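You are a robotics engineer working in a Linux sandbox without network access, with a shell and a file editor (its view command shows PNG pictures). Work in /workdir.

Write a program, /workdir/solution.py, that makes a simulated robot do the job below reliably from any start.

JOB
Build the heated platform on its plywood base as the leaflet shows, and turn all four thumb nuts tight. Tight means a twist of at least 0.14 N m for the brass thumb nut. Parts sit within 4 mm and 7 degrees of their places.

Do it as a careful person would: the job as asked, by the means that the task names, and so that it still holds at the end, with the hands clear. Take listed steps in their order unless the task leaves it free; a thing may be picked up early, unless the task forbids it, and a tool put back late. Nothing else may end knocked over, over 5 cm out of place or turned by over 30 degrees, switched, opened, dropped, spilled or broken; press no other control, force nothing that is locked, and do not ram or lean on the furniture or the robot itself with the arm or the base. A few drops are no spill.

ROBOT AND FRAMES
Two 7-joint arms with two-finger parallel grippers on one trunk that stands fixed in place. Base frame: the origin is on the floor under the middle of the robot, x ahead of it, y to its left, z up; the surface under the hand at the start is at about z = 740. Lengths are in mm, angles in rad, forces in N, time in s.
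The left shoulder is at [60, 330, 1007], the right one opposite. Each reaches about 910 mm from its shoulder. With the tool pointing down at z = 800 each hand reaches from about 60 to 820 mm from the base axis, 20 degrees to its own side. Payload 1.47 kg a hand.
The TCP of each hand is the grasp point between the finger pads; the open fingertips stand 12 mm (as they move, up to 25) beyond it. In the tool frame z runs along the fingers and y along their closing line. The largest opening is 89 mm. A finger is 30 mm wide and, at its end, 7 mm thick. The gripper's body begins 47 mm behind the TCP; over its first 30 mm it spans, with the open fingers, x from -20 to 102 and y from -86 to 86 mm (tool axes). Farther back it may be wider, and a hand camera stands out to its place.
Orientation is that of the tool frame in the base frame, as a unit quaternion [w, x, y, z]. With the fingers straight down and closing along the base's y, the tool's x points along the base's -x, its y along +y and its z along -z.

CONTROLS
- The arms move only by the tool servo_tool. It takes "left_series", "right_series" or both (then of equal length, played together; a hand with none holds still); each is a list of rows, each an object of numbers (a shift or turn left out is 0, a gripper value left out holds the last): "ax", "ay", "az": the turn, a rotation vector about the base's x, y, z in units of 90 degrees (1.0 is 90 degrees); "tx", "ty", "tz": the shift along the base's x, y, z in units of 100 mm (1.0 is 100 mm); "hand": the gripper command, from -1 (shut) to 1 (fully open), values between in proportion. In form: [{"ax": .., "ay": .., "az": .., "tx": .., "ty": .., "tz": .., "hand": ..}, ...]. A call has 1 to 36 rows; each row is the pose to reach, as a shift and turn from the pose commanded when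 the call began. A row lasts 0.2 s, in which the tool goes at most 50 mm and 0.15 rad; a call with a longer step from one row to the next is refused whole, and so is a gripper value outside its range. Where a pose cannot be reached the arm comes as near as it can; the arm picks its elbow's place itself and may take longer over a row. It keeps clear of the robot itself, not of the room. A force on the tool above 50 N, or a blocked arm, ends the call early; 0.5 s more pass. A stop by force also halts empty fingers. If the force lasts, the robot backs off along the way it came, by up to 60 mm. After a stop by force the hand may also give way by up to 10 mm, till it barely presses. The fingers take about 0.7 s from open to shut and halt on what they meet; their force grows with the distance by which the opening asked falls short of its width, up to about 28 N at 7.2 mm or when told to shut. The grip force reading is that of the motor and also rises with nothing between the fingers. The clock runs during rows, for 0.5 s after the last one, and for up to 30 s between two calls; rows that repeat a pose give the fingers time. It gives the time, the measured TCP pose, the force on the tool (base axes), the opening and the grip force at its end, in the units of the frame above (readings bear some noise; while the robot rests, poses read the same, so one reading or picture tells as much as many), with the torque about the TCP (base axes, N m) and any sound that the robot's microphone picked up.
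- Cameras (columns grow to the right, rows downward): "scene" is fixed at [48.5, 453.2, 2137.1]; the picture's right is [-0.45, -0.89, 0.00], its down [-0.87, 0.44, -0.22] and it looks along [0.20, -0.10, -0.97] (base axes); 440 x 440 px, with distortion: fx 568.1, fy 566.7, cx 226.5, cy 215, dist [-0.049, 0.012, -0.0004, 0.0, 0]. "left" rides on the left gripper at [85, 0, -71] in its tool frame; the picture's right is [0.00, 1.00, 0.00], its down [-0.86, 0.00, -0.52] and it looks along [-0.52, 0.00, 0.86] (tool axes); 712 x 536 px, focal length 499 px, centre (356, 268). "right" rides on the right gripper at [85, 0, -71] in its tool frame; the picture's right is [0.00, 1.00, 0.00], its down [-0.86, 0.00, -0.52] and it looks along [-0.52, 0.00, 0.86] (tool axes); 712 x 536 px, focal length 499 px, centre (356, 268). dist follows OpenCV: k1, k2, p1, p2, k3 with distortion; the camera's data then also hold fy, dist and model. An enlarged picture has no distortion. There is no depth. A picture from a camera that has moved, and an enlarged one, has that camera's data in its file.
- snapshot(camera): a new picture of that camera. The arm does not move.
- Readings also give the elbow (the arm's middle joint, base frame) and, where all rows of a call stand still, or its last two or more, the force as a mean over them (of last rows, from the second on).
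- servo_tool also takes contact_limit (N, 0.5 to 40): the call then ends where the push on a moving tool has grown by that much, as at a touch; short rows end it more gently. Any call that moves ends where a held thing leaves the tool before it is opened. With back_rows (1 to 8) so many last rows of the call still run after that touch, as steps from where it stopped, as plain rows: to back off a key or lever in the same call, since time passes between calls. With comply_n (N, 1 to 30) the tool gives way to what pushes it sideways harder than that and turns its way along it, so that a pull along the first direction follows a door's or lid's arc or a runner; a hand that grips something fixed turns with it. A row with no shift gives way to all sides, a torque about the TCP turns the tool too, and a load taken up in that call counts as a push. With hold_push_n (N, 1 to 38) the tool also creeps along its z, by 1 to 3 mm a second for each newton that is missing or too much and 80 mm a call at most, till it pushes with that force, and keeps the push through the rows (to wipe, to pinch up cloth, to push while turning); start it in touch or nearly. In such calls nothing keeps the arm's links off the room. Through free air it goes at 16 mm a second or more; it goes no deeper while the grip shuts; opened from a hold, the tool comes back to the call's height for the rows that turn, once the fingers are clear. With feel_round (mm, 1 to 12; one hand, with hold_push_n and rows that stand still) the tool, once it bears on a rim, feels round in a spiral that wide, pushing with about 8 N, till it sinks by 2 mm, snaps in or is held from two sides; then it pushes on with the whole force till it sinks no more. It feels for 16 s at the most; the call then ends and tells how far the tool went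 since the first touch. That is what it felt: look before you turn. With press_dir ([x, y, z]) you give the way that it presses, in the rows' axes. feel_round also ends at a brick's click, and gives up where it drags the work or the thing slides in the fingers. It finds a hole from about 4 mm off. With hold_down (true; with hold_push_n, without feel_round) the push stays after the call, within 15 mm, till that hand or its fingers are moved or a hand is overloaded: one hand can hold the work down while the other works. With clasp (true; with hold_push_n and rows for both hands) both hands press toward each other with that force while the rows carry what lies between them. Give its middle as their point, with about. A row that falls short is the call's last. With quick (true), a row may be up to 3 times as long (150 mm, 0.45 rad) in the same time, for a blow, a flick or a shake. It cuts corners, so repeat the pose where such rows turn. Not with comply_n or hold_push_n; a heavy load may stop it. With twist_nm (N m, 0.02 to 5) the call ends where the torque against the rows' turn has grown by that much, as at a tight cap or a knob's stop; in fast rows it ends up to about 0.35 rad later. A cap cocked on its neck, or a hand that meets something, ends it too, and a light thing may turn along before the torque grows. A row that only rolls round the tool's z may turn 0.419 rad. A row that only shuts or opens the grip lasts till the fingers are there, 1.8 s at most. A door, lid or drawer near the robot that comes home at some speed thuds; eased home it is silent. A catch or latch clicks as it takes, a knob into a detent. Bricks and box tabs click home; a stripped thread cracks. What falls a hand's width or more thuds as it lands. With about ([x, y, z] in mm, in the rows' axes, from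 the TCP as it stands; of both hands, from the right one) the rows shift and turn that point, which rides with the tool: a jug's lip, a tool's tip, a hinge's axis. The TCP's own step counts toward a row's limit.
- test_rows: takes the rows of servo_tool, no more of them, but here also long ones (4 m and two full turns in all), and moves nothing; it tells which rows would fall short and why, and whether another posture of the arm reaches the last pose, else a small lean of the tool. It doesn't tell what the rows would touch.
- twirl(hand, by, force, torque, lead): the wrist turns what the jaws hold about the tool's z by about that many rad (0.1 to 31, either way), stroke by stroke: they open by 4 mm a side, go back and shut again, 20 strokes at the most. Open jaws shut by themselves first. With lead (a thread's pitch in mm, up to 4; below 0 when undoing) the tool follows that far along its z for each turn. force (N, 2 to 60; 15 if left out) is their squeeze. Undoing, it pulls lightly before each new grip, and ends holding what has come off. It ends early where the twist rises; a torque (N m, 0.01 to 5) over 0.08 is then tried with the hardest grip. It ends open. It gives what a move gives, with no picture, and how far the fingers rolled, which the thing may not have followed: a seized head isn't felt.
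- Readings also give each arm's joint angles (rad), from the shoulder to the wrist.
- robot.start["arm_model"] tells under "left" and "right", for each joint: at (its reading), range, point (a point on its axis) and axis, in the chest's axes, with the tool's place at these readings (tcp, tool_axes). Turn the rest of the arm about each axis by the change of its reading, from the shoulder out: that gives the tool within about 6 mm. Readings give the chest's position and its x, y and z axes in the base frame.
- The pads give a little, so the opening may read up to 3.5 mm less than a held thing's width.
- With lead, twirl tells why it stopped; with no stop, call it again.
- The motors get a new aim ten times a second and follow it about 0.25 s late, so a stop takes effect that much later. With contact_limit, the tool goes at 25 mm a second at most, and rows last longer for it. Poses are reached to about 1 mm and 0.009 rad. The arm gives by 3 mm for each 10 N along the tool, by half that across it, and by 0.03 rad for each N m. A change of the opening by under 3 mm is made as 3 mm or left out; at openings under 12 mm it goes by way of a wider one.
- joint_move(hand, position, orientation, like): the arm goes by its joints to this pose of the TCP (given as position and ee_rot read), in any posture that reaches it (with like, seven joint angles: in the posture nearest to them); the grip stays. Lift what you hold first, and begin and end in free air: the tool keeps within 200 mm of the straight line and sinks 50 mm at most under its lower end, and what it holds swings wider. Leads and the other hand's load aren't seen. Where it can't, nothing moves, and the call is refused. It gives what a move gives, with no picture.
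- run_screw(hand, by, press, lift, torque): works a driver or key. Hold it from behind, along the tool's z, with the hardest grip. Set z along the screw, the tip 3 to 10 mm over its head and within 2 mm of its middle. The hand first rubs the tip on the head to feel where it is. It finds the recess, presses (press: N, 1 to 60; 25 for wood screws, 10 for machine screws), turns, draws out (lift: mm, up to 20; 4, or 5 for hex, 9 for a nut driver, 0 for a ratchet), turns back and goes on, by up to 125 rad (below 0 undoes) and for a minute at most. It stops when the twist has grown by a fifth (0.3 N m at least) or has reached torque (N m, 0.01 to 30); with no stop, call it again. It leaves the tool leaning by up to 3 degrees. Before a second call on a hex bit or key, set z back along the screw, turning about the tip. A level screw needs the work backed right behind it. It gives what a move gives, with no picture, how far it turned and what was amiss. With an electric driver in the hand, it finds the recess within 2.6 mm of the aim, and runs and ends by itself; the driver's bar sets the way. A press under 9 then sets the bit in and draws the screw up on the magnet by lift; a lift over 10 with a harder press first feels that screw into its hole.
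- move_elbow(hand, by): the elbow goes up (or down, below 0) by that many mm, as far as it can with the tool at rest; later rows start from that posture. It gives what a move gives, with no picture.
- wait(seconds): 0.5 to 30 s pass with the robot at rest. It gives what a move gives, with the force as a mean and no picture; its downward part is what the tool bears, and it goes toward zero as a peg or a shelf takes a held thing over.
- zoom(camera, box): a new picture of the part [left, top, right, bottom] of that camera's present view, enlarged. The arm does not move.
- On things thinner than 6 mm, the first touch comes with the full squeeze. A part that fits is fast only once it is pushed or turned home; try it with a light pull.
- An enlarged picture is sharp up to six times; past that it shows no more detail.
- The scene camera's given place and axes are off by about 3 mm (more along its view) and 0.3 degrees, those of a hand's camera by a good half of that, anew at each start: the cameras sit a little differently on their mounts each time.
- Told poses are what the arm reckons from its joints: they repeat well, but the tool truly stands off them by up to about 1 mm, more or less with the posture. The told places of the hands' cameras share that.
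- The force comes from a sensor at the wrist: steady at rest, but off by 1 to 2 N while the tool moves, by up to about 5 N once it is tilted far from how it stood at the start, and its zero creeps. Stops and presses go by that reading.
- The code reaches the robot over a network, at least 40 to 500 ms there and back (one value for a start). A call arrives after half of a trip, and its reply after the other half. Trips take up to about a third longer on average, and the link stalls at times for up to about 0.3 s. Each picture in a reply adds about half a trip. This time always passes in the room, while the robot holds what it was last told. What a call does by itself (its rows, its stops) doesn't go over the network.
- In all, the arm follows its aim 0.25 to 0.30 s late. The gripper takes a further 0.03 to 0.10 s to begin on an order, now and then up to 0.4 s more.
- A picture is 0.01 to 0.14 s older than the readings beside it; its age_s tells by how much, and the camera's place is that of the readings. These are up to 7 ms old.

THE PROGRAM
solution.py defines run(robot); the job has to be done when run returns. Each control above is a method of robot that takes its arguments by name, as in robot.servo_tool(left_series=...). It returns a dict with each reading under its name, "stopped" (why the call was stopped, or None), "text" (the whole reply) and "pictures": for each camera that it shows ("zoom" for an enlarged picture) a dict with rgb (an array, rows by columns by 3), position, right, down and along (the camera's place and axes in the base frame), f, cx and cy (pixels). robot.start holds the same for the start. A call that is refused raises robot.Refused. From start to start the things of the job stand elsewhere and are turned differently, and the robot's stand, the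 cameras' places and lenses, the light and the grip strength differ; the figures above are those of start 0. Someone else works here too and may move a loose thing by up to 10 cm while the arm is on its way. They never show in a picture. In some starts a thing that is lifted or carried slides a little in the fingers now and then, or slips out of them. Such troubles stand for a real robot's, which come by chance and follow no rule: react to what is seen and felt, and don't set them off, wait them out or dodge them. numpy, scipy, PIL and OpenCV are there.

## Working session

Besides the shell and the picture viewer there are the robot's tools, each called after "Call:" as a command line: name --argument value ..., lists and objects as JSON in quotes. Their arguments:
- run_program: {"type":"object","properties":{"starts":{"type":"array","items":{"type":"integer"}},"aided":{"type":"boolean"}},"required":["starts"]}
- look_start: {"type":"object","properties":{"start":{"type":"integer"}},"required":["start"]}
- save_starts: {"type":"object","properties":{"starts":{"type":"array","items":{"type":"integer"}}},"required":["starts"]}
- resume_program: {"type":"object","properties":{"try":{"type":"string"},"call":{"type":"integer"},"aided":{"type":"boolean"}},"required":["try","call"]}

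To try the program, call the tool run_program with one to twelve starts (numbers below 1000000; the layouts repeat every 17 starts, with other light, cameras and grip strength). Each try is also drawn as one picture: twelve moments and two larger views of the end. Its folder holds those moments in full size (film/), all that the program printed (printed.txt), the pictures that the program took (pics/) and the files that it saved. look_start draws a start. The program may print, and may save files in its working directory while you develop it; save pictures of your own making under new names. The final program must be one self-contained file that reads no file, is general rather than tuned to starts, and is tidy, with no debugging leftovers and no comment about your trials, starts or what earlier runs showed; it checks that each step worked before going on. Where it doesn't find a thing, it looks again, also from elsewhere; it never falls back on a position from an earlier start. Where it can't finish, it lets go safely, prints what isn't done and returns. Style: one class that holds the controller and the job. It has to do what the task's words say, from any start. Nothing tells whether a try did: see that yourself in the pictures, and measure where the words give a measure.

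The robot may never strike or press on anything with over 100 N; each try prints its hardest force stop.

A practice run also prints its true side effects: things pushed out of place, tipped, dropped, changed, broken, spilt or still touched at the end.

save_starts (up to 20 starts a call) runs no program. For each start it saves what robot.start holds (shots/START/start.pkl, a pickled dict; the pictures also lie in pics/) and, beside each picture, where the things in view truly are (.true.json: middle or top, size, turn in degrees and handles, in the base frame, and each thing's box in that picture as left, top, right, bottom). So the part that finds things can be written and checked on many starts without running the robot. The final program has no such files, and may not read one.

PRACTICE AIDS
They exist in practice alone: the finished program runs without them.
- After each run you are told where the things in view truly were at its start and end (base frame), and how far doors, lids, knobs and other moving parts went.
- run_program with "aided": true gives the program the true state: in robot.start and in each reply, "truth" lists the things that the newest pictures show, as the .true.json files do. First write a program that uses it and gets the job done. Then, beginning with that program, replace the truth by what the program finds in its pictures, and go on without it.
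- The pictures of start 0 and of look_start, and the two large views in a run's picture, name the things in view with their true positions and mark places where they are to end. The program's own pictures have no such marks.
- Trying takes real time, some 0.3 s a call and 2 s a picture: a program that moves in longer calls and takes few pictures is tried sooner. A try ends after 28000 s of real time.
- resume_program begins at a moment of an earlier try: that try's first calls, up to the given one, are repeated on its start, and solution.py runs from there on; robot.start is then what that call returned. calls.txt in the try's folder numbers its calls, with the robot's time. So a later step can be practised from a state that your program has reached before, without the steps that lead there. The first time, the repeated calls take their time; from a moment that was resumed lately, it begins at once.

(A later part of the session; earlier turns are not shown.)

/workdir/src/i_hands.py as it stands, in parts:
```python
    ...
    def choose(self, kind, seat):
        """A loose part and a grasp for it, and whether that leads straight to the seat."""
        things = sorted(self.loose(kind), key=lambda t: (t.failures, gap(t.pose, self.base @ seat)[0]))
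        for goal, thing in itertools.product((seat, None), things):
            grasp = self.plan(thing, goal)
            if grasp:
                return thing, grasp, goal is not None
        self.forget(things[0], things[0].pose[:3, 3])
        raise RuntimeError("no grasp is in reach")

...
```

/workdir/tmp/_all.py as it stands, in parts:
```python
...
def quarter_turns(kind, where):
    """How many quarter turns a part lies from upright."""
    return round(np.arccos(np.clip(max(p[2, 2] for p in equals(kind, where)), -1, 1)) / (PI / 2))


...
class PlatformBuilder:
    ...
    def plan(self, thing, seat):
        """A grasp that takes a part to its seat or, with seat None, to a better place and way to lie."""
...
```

```bash
cd /workdir && python3 - <<'E'
p='/workdir/src/i_hands.py'; s=open(p).read()
s=s.replace("            grasp = self.plan(thing, goal)\n","            grasp = (goal is None or quarter_turns(kind, thing.pose) == 0) and self.plan(thing, goal)\n")
open(p,'w').write(s)
E
cd tmp && (OMP_NUM_THREADS=1 timeout 550 python3 -u t14.py 1 2 3 4 5 6 7 8 > o1.txt 2>&1 &  OMP_NUM_THREADS=1 timeout 550 python3 -u t14.py 9 10 11 12 13 14 15 16 > o2.txt 2>&1; wait); cat o1.txt o2.txt
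```

```text
1 26s 4.4 spaL2.2 spaL2.1 spaL2.2 spaL2.2 walL2.0 walL2.1 beaL1.9 beaL2.2 bea>L7.7(30,60) beaL2.2 bea>L7.1(30,60) beaL2.2 motR2.3 heaL2.3 claL5.1 claL2.0 thuL2.6 thuL3.0 thuL2.8 thuL2.7 geaR3.0(0,15) idlL2.9(0,30)
2 21s 3.9 spaL2.2 spaL2.3 spaL2.6 spaL2.3 walL2.1 walR2.1 beaL2.0 beaL2.3 beaL2.2 bea>L8.3(30,60) beaR2.1 motR2.2 heaL2.4 claR2.3 claR2.1 thuL2.7 thuL2.7 thuL2.8 thuL2.8 geaL2.9(0,15) idlL2.9(0,30)
3 10s 1.9 spaL2.1 spaL2.1 spaL2.1 spaL2.2 walL2.1 walL2.0 beaL2.2 beaL2.1 beaL2.1 beaL2.0 motL2.4 heaL2.0 claL2.1 claL2.1 thuL2.6 thuL2.7 thuL3.0 thuL3.1 geaL2.8(0,15) idlL2.8(0,30)
4 10s 1.8 spaL2.2 spaL2.1 spaL2.2 spaL2.2 walL2.0 walL2.1 beaL1.9 beaL2.3! beaL2.0 beaL2.1 motL2.0 heaL2.0 claL2.4 claL2.2 thuL2.7 thuL2.7 thuL2.7 thuL2.7 geaR3.0(0,15) idlL2.9(0,30)
5 58s 10.0 spaL2.1 spaL2.1 spaL2.2 spaL2.2 walL2.1 walL2.1 beaL2.0 beaL1.9 beaL2.0 beaL2.0 motL2.4 heaL2.2 claL2.1 claL2.0 thuL2.6 thuL2.7 thuL3.0 thu>L11.7(15,15) thu>R10.5 thu>R10.2 thu>R10.3 thu>R10.2 geaR3.0(0,15) idlL3.0(15,30)
6 11s 2.1 spaL2.2 spaL2.2 spaL2.2 spaL2.2 walL2.0 walR2.1 beaL1.9 beaL1.9 beaL2.1 bea>L7.7(30,60) beaL2.2 motR2.0 heaL2.3 claL2.2 claL2.0 thuL2.7 thuL2.8 thuL2.6 thuL2.8 geaL2.9(0,15) idlL3.1(0,30)
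7 60s 10.0 spaL2.1 spaL2.1 spaL2.2 spaL2.2 walL2.1 walL2.0 beaL1.9 beaL3.0(15,15) beaL2.2 bea>L10.7 bea>L6.8(30,60) beaL2.1 motL2.3 heaL2.3 claL4.1 claL2.0 thuL2.8 thuL2.7 thuL2.7 thu>L11.8 thu>L10.5 thu>L10.5 thu>L10.5 thu>L10.5 geaL3.0(0,15) idlL2.8(0,30)
8 10s 1.9 spaL2.2 spaL2.2 spaL2.2 spaL2.2 walL2.1 walR2.1 beaL2.3 beaL2.3 beaL2.0 beaL2.1 motR2.0 heaL2.0 claL2.1 claL2.0 thuL2.7 thuL2.6 thuL2.7 thuL2.7 geaL2.9(0,15) idlL2.9(0,30)
9 15s 2.7 spaL2.1 spaL2.2 spaL2.2 spaL2.2 walL2.0 walL2.0 beaL2.1 beaL2.1 beaL2.1 beaL2.2 motL2.3 heaL2.0 claL2.2 claL2.0 thuL2.7 thuL2.7 thuL2.7 thuL2.7 geaL3.0(0,15) idlL2.8(0,30)
10 14s 2.5 spaL2.2 spaL2.1 spaL2.2 spaL2.2 walL2.1 walL2.0 beaL2.0 beaL2.2 beaL2.0 beaL2.0 motL2.5 heaL2.2 claL2.2 claL2.1 thuL2.8 thuL2.6 thuL2.7 thuL2.7 geaL3.0(0,15) idlL2.8(0,30)
11 16s 2.9 spaL2.2 spaL2.1 spaL2.1 spaL2.1 walL3.7(15,15) walL2.5 beaL2.0 beaL2.1 beaL2.1 beaL2.0 motL2.1 heaL2.2 claL5.4 slide[ 67. -27.   0.] claL2.0 thuL2.6 thuL2.6 thuL2.7 thuL2.7 geaL3.0(0,15) idlL2.8(0,30)
12 12s 2.2 spaL2.2 spaL2.2 spaL2.4 spaL2.3 walL2.0 walR2.2 beaL2.2 beaL2.0 beaL2.3 beaL2.4 mot? heaL2.0 claL2.4 claL2.8 thuL2.7 thuL2.9 thuL3.2 thuL2.8 geaR2.3(0,15) idlL3.0(15,30)
13 18s 3.7 spaL2.2 spaL2.1 spaL2.1 spaL2.2 walL2.0 walR4.1(15,15) beaL2.3 beaL2.2 beaL2.1 bea>L13.2(15,15) bea>L8.2(45,45) beaL2.1 motL2.8 heaL2.0 claL2.1 claL2.0 thuL2.6 thuL2.9 thuL2.7 thu>R2.9 thuL2.6 geaL3.0(0,15) idlL2.8(0,30)
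14 30s 20.2 spaL2.1 spaL2.1 spaL2.1 spa>L11.1(30,60) spaL2.2 walL2.1 walL2.1 beaL2.1 beaL2.1 beaL2.1 beaL2.0 motL2.3 heaL2.2 claL2.1 claL2.1 thuL2.6 thuL2.7 thuL2.7 thuL2.8 geaL2.9(0,15) idlL2.8(0,30)
15 10s 1.9 spaL2.1 spaL2.2 spaL2.3 spaL2.3 walL2.0 walL2.1 beaL2.0 beaL2.0 beaL2.1 beaL2.2 motL2.0 heaL2.0 claL2.2 claL2.0 thuL2.6 thuL2.7 thuL2.7 thuR2.8 geaL2.9(0,15) idlL2.9(0,30)
16 10s 2.0 spaL2.1 spaL2.3 spaL2.2 spaL2.2 walL2.1 walL2.0 beaL2.7 beaL2.1 beaL2.0 beaL2.0 motL2.0 heaL2.2 claL2.2 claL2.1 thuL2.7 thuL2.7 thuL2.7 thuL2.8 geaL3.0(0,15) idlL2.8(0,30)
```

```bash
cd /workdir && ls src tmp && wc -l src/* && cat mk
```

```text
src:
a_geom.py
b_hand.py
b_parts.py
c_view.py
d_kin.py
e_find.py
e_plan.py
f_arm.py
g_world.py
h_handle.py
i_hands.py

tmp:
_all.py
a.png
a1.png
a5.png
b.png
base.pkl
base.py
cal.py
cal2.py
devbase.py
e1.py
e2.py
fing.py
lib.py
m0.png
m1.png
mont.py
mount12.pkl
o1.txt
o2.txt
pm.py
pm2.py
prof.py
s0.png
s1.png
s10.png
s11.png
s12.png
s13.png
s14.png
s15.png
s16.png
s2.png
s3.png
s4.png
s5.png
s6.png
s7.png
s8.png
s9.png
show.py
t.py
t10.py
t11.py
t12.py
t13.py
t14.py
t2.py
t3.py
t4.py
t5.py
t6.py
t7.py
t8.py
t9.py
things0.pkl
things1.pkl
things10.pkl
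things11.pkl
things12.pkl
things13.pkl
things14.pkl
things15.pkl
things16.pkl
things2.pkl
things3.pkl
things4.pkl
things5.pkl
things6.pkl
things7.pkl
things8.pkl
things9.pkl
world0.pkl
world1.pkl
world10.pkl
world11.pkl
world12.pkl
world13.pkl
world14.pkl
world15.pkl
world16.pkl
world2.pkl
world3.pkl
world4.pkl
world5.pkl
world6.pkl
world7.pkl
world8.pkl
world9.pkl
  241 src/a_geom.py
   44 src/b_hand.py
  125 src/b_parts.py
  163 src/c_view.py
   65 src/d_kin.py
  194 src/e_find.py
  132 src/e_plan.py
  170 src/f_arm.py
  155 src/g_world.py
   83 src/h_handle.py
  212 src/i_hands.py
 1584 total
#!/bin/bash
cd /workdir; cat src/[a-y]_*.py > solution.py
if [ -n "$1" ]; then cat tmp/devbase.py "$1" >> solution.py; else cat src/z_*.py >> solution.py; fi
python3 -m py_compile solution.py && date
```

```bash
cd /workdir && cat src/a_geom.py src/b_hand.py src/b_parts.py
```

```text
"""Builds the heated platform on its plywood base, in the order of the leaflet.

Every part has a small solid model. The hand cameras find and measure parts by fitting these models to the edges in
their pictures, and a planner picks grasps that are within reach and clear of everything else. Lengths are in mm,
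angles in rad, and poses are 4 x 4 matrices.
"""
import functools
import itertools
from types import SimpleNamespace as Record

import cv2
import numpy as np
from scipy.spatial.transform import Rotation

X, Y, Z = AXES = np.eye(3)
PI = np.pi


# ------------------------------------------------------------------------------------------------------------ poses

def pose(at=(0, 0, 0), turn=(0, 0, 0)):
    """A pose from a position and a rotation vector or matrix."""
    out = np.eye(4)
    turn = np.asarray(turn, float)
    out[:3, :3] = turn if turn.ndim == 2 else cv2.Rodrigues(turn)[0]
    out[:3, 3] = at
    return out


def spin(axis, angle):
    return pose(turn=axis * angle)


def inv(p):
    return pose(-p[:3, :3].T @ p[:3, 3], p[:3, :3].T)


def apply(p, points):
    return np.asarray(points, float) @ p[:3, :3].T + p[:3, 3]


def shifted(p, by):
    return pose(p[:3, 3] + by, p[:3, :3])


def turned(p, by):
    """The pose turned about its own origin by a rotation vector in base axes."""
    return pose(p[:3, 3], pose(turn=by)[:3, :3] @ p[:3, :3])


def turn_between(a, b):
    """The rotation vector, in base axes, that turns pose a into pose b."""
    return Rotation.from_matrix(b[:3, :3] @ a[:3, :3].T).as_rotvec()


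def norm(v, axis=None):
    return np.linalg.norm(v, axis=axis)


def unit(v):
    return v / (np.linalg.norm(v, axis=-1, keepdims=True) + 1e-12)


def turned_about(p, point, by):
    """The pose turned about a point by a rotation vector, both in base axes."""
    return pose(point, by) @ shifted(p, -point)


def swing(a, b):
    """The shortest rotation vector that turns direction a into direction b."""
    return unit(np.cross(a, b)) * np.arctan2(norm(np.cross(a, b)), a @ b)


def gap(a, b):
    """Distance and angle between two poses."""
    return norm(a[:3, 3] - b[:3, 3]), norm(turn_between(a, b))


def spaced(low, high, step):
    """Evenly spaced values from low to high, at most step apart."""
    return np.linspace(low, high, int(np.ceil((high - low) / step - 1e-9)) + 1)


def lattice(xs, ys, zs):
    return np.stack(np.meshgrid(xs, ys, zs, indexing="ij"), -1).reshape(-1, 3).astype(float)


# ----------------------------------------------------------------------------------------------------------- shapes
# A shape holds boxes and rods (cylinders) for its bulk, and points along the edges that show in a picture.

def shape_of(boxes=(), rods=(), outlines=(), points=np.zeros((0, 3)), tangents=np.zeros((0, 3))):
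    return Record(boxes=list(boxes), rods=list(rods), outlines=list(outlines), points=points, tangents=tangents,
                  cells=None, skins={})


def join(*shapes):
    return shape_of([b for s in shapes for b in s.boxes], [r for s in shapes for r in s.rods],
                    [r for s in shapes for r in s.outlines], np.vstack([s.points for s in shapes]),
                    np.vstack([s.tangents for s in shapes]))


def line(a, b):
    a, b = np.array(a, float), np.array(b, float)
    n = int(np.clip(norm(b - a) / 0.8, 1, 8 + norm(b - a) / 4))
    return shape_of(points=a + np.outer((np.arange(n) + 0.5) / n, b - a), tangents=np.tile(unit(b - a), (n, 1)))


def loop(corners, axis, level):
    """A closed outline square to an axis; corners holds the other two coordinates."""
    corners = np.insert(np.array(corners, float), axis, level, axis=1)
    return join(*map(line, corners, np.roll(corners, -1, 0)))


def oblong(x, y):
    return [(x[0], y[0]), (x[1], y[0]), (x[1], y[1]), (x[0], y[1])]


def prism(corners, axis, span):
    """The edges of an outline that is drawn out along an axis."""
    sides = [line(*(np.insert(np.array(c, float), axis, level) for level in span)) for c in corners]
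    return join(*sides, *(loop(corners, axis, level) for level in span))


def ring(axis, centre, radius, level):
    angles = np.linspace(0, 2 * PI, int(16 + 3.1 * radius), endpoint=False)
    rim = np.c_[np.cos(angles), np.sin(angles)]
    return shape_of(points=np.insert(centre + radius * rim, axis, level, axis=1),
                    tangents=np.insert(rim[:, ::-1] * [-1, 1], axis, 0, axis=1))


def box(x, y, z):
    low, high = np.sort([x, y, z]).T.astype(float)
    return shape_of(boxes=[((low + high) / 2, (high - low) / 2)])


def brick(x, y, z):
    return join(box(x, y, z), prism(oblong(x, y), 2, z))


def rod(axis, centre, radius, span, outline=True):
    bulk = [(axis, np.insert(np.array(centre, float), axis, np.mean(span)), radius, abs(span[1] - span[0]) / 2)]
    return shape_of(rods=bulk, outlines=bulk if outline else ())


def drum(axis, centre, radius, span):
    return join(rod(axis, centre, radius, span), *(ring(axis, centre, radius, level) for level in span))


def all_edges(shape, eye):
    """Edge points and tangents, with the outlines that the rods have from eye; all in the shape's frame."""
    points, tangents = [shape.points], [shape.tangents]
    for axis, centre, radius, half in shape.outlines:
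        along, u, v = AXES[axis], AXES[axis - 2], AXES[axis - 1]
        a, b = (eye - centre) @ u, (eye - centre) @ v
        if np.hypot(a, b) > 1.5 * radius:
            count = int(4.5 + half / 1.7)
            levels = np.outer(np.arange(1, count + 1) * 2 * half / (count + 1) - half, along)
            for side in (-1, 1):
                angle = np.arctan2(b, a) + side * np.arccos(radius / np.hypot(a, b))
                points.append(centre + radius * (np.cos(angle) * u + np.sin(angle) * v) + levels)
                tangents.append(along + 0 * levels)
    return np.concatenate(points), np.concatenate(tangents)


def edges_in_sight(shape, eye, most=9999):
    points, tangents = (values[::1 + len(values) // most] for values in all_edges(shape, eye))
    seen = ~hides(shape, eye, points, -0.12) & (np.abs(np.sum(unit(eye - points) * tangents, 1)) < 0.97)
    return points[seen], tangents[seen]


def cells_of(shape):
    """Centres and half sizes (3 x n x 1) of the boxes and then of the rods, and which axes of each rod are round."""
    if shape.cells is None:
        rounds = np.array([1 - np.eye(3)[axis] for axis, *_ in shape.rods]).reshape(-1, 3)
        cells = shape.boxes + [(centre, np.where(r, radius, half)) for r, (_, centre, radius, half) in zip(rounds, shape.rods)]
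        centres, halves = (np.array(values).T[..., None] for values in zip(*cells))
        low, high = (centres - halves).min(1), (centres + halves).max(1)
        shape.cells = centres, halves, rounds.T[..., None], (low + high) / 2, (high - low) / 2
    return shape.cells


def hides(shape, eye, points, grow):
    """Which sight lines from the points to eye pass through the shape's bulk, grown by so much."""
    def passage(offset, half, way):
        middle, reach = offset / way, (half + grow) / np.abs(way)
        return np.maximum((middle - reach).max(0), 0), np.minimum((middle + reach).min(0), 1)
    centres, halves, rounds, centre, half = cells_of(shape)
    points = np.ascontiguousarray(points.T)
    rays = eye[:, None] - points + 1e-9
    hidden = np.less(*passage(centre - points, half, rays))
    if hidden.any():
        offsets, rays, rods = centres - points[:, None, hidden], rays[:, None, hidden], slice(len(shape.boxes), None)
        enter, leave = passage(offsets, halves, rays)
        if shape.rods:
            a, b = np.sum(rounds * rays ** 2, 0), np.sum(rounds * rays * offsets[:, rods], 0)
            c = np.sum(rounds * (offsets[:, rods] ** 2 - (halves[:, rods] + grow) ** 2 / 2), 0)
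            root = np.sqrt(np.maximum(b ** 2 - a * c, 0))
            enter[rods], leave[rods] = np.maximum(enter[rods], (b - root) / a), np.minimum(leave[rods], (b + root) / a)
        hidden[hidden] = (enter < leave).any(0)
    return hidden


def distance(shape, points):
    """Signed distance of the points from the shape's bulk."""
    centres, halves, rounds, _, _ = cells_of(shape)
    offsets, rods = np.abs(np.ascontiguousarray(points.T)[:, None] - centres), slice(len(shape.boxes), None)
    excess = offsets - halves
    radial = np.sqrt(np.sum(rounds * offsets[:, rods] ** 2, 0)) - halves[:, rods]
    excess[:, rods] = np.where(rounds, np.where(radial > 0, radial * 0.7071, radial), excess[:, rods])
    return (np.sqrt(np.sum(np.maximum(excess, 0) ** 2, 0)) + np.minimum(excess.max(0), 0)).min(0)


def skin(shape, step):
    """Points spread over the surface of the shape's bulk."""
    if step not in shape.skins:
        points = []
        for centre, half in shape.boxes:
            grid = lattice(*(spaced(-h, h, step) for h in half))
            points.append(centre + grid[np.isclose(np.abs(grid), half).any(1)])
        for axis, centre, radius, half in shape.rods:
            angles = np.linspace(0, 2 * PI, 4 * int(np.ceil(PI * radius / step / 2)), endpoint=False)
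            rim = radius * np.c_[np.cos(angles), np.sin(angles)]
            for level in spaced(-half, half, step):
                points.append(centre + np.insert(rim, axis, level, axis=1))
            for level, part in itertools.product((-half, half), (0.35, 0.7)):
                points.append(centre + np.insert(rim[::2] * part, axis, level, axis=1))
        shape.skins[step] = np.vstack(points)
    return shape.skins[step]


def extent_of(shape):
    """The corners of the box round the shape's bulk."""
    *_, centre, half = cells_of(shape)
    return centre.T + half.T * lattice(*[(-1, 1)] * 3)


def corner_sets(shape):
    """For each box and rod, points whose hull covers it."""
    signs = lattice(*[(-1, 1)] * 3)
    return ([centre + half * signs for centre, half in shape.boxes]
            + [skin(shape_of(rods=[r]), max(r[3], r[2]) / 2.5) for r in shape.rods])


# ---------------------------------------------------------------------------------------------------------- gripper

FULL_OPENING, PAD_HALF = 88.8, 14.57
STEEPEST = np.radians(63)
DOWN = spin(Y, PI)
CAMERA = pose((85, 0, -70), np.array([[0, 1, 0], [-0.856, 0, -0.517], [-0.517, 0, 0.856]]).T)


def tip_at(opening):
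    """How far the fingertips stand beyond the TCP; the fingers swing on links."""
    return np.sqrt(53 ** 2 - (opening / 2 - 9.7) ** 2) - 27.8


def pad_end(opening):
    return tip_at(opening) - 1.24


@functools.lru_cache(64)
def fingers(opening):
    """Both fingers, each a pad on a plate with a spine, in the tool frame."""
    parts, tip = [], tip_at(opening)
    layers = ((PAD_HALF, pad_end(opening), 2.75, 0, 1.5), (16.05, tip, 4.22, 1.5, 6.84), (7.76, tip - 10, 2.4, 6.84, 14.04))
    for side, (half, end, corner, inner, outer) in itertools.product((-1, 1), layers):
        y = side * (opening / 2 + inner), side * (opening / 2 + outer)
        parts += [box((-half, half), y, (tip - 40, end - corner)), box((corner - half, half - corner), y, (0, end)),
                  rod(1, (half - corner, end - corner), corner, y)]
        if inner:
            parts.append(line((half, y[1], end - corner - 1), (half, y[1], end - corner - 21)))
        else:
            parts += [line((-half, y[0], end - corner - 1), (-half, y[0], end - corner - 21)),
                      line((corner + 1 - half, y[0], end), (corner + 21 - half, y[0], end))]
    return join(*parts)


@functools.lru_cache(64)
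def knuckles(opening):
    return join(*(box((-11, 11), (side * opening / 2, side * (opening / 2 + 29)), (-47, tip_at(opening) - 35))
                  for side in (-1, 1)))


WRIST = join(box((-26, 26), (-66, 66), (-100, -47)), rod(2, (0, 0), 44, (-170, -75)), box((-60, 0), (-24, 24), (-125, -80)),
             box((20, 112), (-24, 24), (-110, -56)), rod(2, (0, 0), 56, (-290, -170)))


# ------------------------------------------------------------------------------------------------------------ parts

SIDES = (-1, 1)
TABLE, MAT_TOP = 740.0, 750.0
MAT_HALF = np.array([150, 390])
MAT = join(box((-150, 150), (-390, 390), (-10, 0)), loop(oblong((-150, 150), (-390, 390)), 2, 0))
LEAFLET = join(box((0, 4), (-213, 213), (0, 305)), loop(oblong((-213, 213), (0, 305)), 0, 0))
LEAFLET_ROOM = box((-5, 9), (-219, 219), (-3, 311))
LEAFLET_LEAN = np.radians(31)
STUDS = [(46 * sx, 46 * sy) for sy in (1, -1) for sx in SIDES]
STUD_TOP = 45.0
BOARD = join(box((-95, 122), (-76, 90), (-9, 0)), loop(oblong((-95, 122), (-76, 90)), 2, 0),
             *(loop(oblong((24.75 * sx, 45.25 * sx), (59.35 * sy, 64.65 * sy)), 2, 0) for sx in SIDES for sy in SIDES))
CUT_FACES = join(*(box((24.75 * sx, 45.25 * sx), (59.35 * sy, 64.65 * sy), (0, 0)) for sx in SIDES for sy in SIDES),
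                 *(box((x, x), (-76, 90), (-9, 0)) for x in (-95, 122)), *(box((-95, 122), (y, y), (-9, 0)) for y in (-76, 90)))
FENCES = join(box((-55, 78), (-82.5, -76), (-9, -3)), box((-55, 78), (90, 96.5), (-9, -3)),
              box((-101.5, -95), (-43, 56), (-9, -3)), box((122, 128.5), (-43, 56), (-9, -3)))


def base_fittings():
    """The studs and the motor's pocket. The base's frame lies on the board, midway between the studs."""
    def rim(out):
        return oblong((88.6 - out, 114.6 + out), (8.45 - out, 67.55 + out))
    parts = [loop(rim(0), 2, 0), loop(rim(2.9), 2, 0), loop(rim(2.9), 2, 5), loop(rim(1.7), 2, 5)]
    parts += [box(x, (5.55, 70.45), (0, 4.8)) for x in ((85.7, 88.6), (114.6, 117.5))]
    parts += [box((85.7, 117.5), y, (0, 4.8)) for y in ((5.55, 8.45), (67.55, 70.45))]
    for stud in STUDS:
        parts += [rod(2, stud, 2, (0, 42.5)), rod(2, stud, 0.8, (42.5, STUD_TOP), False), ring(2, stud, 2, 0)]
    return join(*parts)


def wall_shape():
    half = [(25, 0), (25, -7.7), (25.8, -8.5), (44.2, -8.5), (45, -7.7), (45, 0), (84, 0), (84, 24), (80.8, 24),
            (79.3, 22.5), (79.3, 9), (64.7, 9), (64.7, 22.5), (63.2, 24)]
    y = (-2.5, 2.5)
    parts = [prism(half + [(-x, z) for x, z in half[::-1]], 1, y), box((-84, 84), y, (0, 9)),
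             box((-64.5, 64.5), y, (0, 24))]
    parts += [box((s * a, s * b), y, z) for s in SIDES for a, b, z in ((25.3, 44.7, (-8.5, 0)), (79.5, 84, (0, 24)))]
    return join(*parts, *(ring(1, (x, 12), 2.8, level) for x in (-20, 0, 20) for level in y))


def block_shape():
    top = [(4.8, -6.5), (10, -6.5), (10, -2.85), (7, -2.85), (7, 2.85), (10, 2.85), (10, 6.5), (4.8, 6.5)]
    parts = [box((-7, 7), (-6.5, 6.5), (-5.6, 0))]
    for sx in SIDES:
        parts += [loop([(sx * x, y) for x, y in top], 2, 11), box((3.3 * sx, 7 * sx), (-6.5, 6.5), (-5.6, 9)),
                  box((4.8 * sx, 7 * sx), (-6.5, 6.5), (9, 11))]
        parts += [line((sx * x, -y, z), (sx * x, y, z)) for x, y, z in ((3.3, 6.5, 9), (3.3, 6.5, 0), (7, 2.85, -5.6))]
        for sy in SIDES:
            runs = [[(0, 6.5, 0), (3.3, 6.5, 0), (3.3, 6.5, 9), (4.8, 6.5, 11)], [(7, 2.85, -5.6), (7, 2.85, 11)],
                    [(9, 2.85, -11), (9, 6.5, -11)]]
            runs += [[(0, y, -11), (9, y, -11), (10, y, -9.8), (10, y, 11)] for y in (2.85, 6.5)]
            for run in runs:
                run = np.array(run) * [sx, sy, 1]
                parts += map(line, run, run[1:])
            parts += [box((4.8 * sx, 10 * sx), (2.85 * sy, 6.5 * sy), (-9.8, 11)),
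                      box((0, 9 * sx), (2.85 * sy, 6.5 * sy), (-11, 0))]
    return join(*parts)


def bored(shape, holes, radius, levels):
    return join(shape, *(ring(2, hole, radius, level) for hole in holes for level in levels))


def grip(axis, width, x, y, z):
    """A place to hold a part: the closing axis, the width, and the points midway between the pads that touch."""
    return Record(axis=AXES[axis], width=width, points=lattice(*(spaced(*span, 1.5) for span in (x, y, z))))


def kind_of(name, shape, grips, entry, twins=(), lying=(), stand=None, axis=None, red=False):
    """A kind of part, upright in its own frame.

    entry is how far above its seat it first meets the rest of the work. twins are turns that leave it the same, lying
    those into its other ways to rest. stand is what it is laid out on, and axis the one that it is round about.
    """
    points = skin(shape, 2.0)
    middle = (points.min(0) + points.max(0)) / 2
    return Record(name=name, shape=shape, grips=grips, entry=entry, twins=[np.eye(4), *twins], rests=[np.eye(4), *lying],
                  stand=stand, axis=axis, red=red, points=points, middle=middle, radius=norm(points - middle, 1).max())


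ABOUT_FACE, OVERTURNED, ON_FACE, ON_SIDE = spin(Z, PI), spin(X, PI), spin(X, PI / 2), spin(Y, PI / 2)
FLAT, O = (0, 0), (0, 0)
RUBBER = join(drum(1, O, 8, (-53.5, 53.5)), drum(1, O, 3, (-71, -53.5)))
CRADLES = join(*(brick((3.7 * sx, 9 * sx), (59 * sy, 65 * sy), (-18.7, 3.1)) for sx in SIDES for sy in SIDES))

SPACER = kind_of("spacer", bored(drum(2, O, 8, (-11, 11)), [O], 2.3, (-11, 11)),
                 [grip(0, 16, FLAT, FLAT, (-11, 11)), grip(2, 22, (-5.6, 5.6), (-5.6, 5.6), FLAT)], 45,
                 [OVERTURNED], [ON_FACE], axis=Z)
NUT = kind_of("thumb nut", bored(join(drum(2, O, 10.8, (-5, 5)), drum(2, O, 5.5, (-8, -5))), [O], 1.9, (-8, 5)),
              [grip(0, 22, FLAT, FLAT, (-5, 5)), grip(2, 13, (-3.9, 3.9), (-3.9, 3.9), (-1.5, -1.5))], 11.4,
              lying=[ON_FACE, OVERTURNED], axis=Z)
WALL = kind_of("wall", wall_shape(), [grip(1, 5, (-62, 62), FLAT, (1, 24)), grip(2, 24, (-23, 23), (-2.5, 2.5), (12, 12))],
               8.5, [ABOUT_FACE], [ON_FACE], brick((-54.6, 54.6), (-10, 10), (-9.7, -0.2)))
BLOCK = kind_of("bearing block", block_shape(),
                [grip(1, 13, (-10, 10), FLAT, (-11, 11)), grip(0, 20, FLAT, (-6.5, 6.5), (-10, 11))], 20.4,
                [ABOUT_FACE], [ON_FACE, ON_SIDE, OVERTURNED], red=True)
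MOTOR = kind_of("motor", join(brick((-12.6, 12.6), (-29, 29), (0, 4)), brick((-12.3, 12.3), (1, 28.2), (4, 30)),
                              drum(1, (0, 19), 10.9, (-26, 1)), drum(1, (0, 19), 7.8, (-28, -26)),
                              rod(1, (0, 19), 2, (28.2, 36)), drum(1, (0, 19), 11.7, (36, 42))),
                [grip(0, 24.6, FLAT, (2, 27), (6, 29)), grip(1, 70, (-6, 6), (7, 7), (13, 25))], 5,
                lying=[ON_SIDE, inv(ON_SIDE)])
HEATER = kind_of("heater", join(bored(bored(brick((-50, 50), (-50, 50), (0, 1.6)), STUDS, 2.4, [1.6]), STUDS, 3.86, [1.6]),
                                brick((-50, -38), (-12, 12), (1.6, 15.8))),
                 [grip(0, 12, (-44, -44), (-12, 12), (2, 15.5)), grip(1, 24, (-50, -38), FLAT, (2, 15.5))], 23,
                 stand=box((-35, 35), (-35, 35), (-9.7, 0)), red=True)
BAR = kind_of("clamp bar", bored(brick((-54, 54), (-7, 7), (-5, 5)), [(-46, 0), (46, 0)], 2.4, (-5, 5)),
              [grip(1, 14, (-54, 54), FLAT, (-5, 5)), grip(2, 10, (-54, 54), (-7, 7), FLAT)], 21.4,
              [ABOUT_FACE, OVERTURNED, ABOUT_FACE @ OVERTURNED], [ON_FACE])
GEARED = kind_of("geared roller", join(RUBBER, rod(1, O, 3, (53.5, 74)), drum(1, O, 17, (74, 80))),
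                 [grip(0, 16, FLAT, (-50, 50), FLAT)], 11, stand=CRADLES, axis=Y, red=True)
IDLER = kind_of("idler roller", join(RUBBER, drum(1, O, 3, (53.5, 71))), [grip(0, 16, FLAT, (-50, 50), FLAT)], 11,
                [ABOUT_FACE], stand=CRADLES, axis=Y, red=True)
GEARED.rests = [spin(X, 0.07)]
FITTINGS = base_fittings()
BASE = join(BOARD, FITTINGS, FENCES)

# The leaflet's steps: each kind with its seats in the base's frame.
STEPS = [(SPACER, [(*stud, 11) for stud in STUDS]), (WALL, [(0, 62, 0), (0, -62, 0)]),
         (BLOCK, [(72 * sx, 62 * sy, 14.6) for sy in (1, -1) for sx in SIDES]), (MOTOR, [(101.6, 38, 0)]),
         (HEATER, [(0, 0, 22)]), (BAR, [(0, 46, 28.6), (0, -46, 28.6)]), (NUT, [(*stud, 41.6) for stud in STUDS]),
         (GEARED, [(72, 0, 17.6)]), (IDLER, [(-72, 0, 17.6)])]
BIG_FIRST = [HEATER, WALL, GEARED, IDLER, BAR, MOTOR, BLOCK, NUT, SPACER]
```

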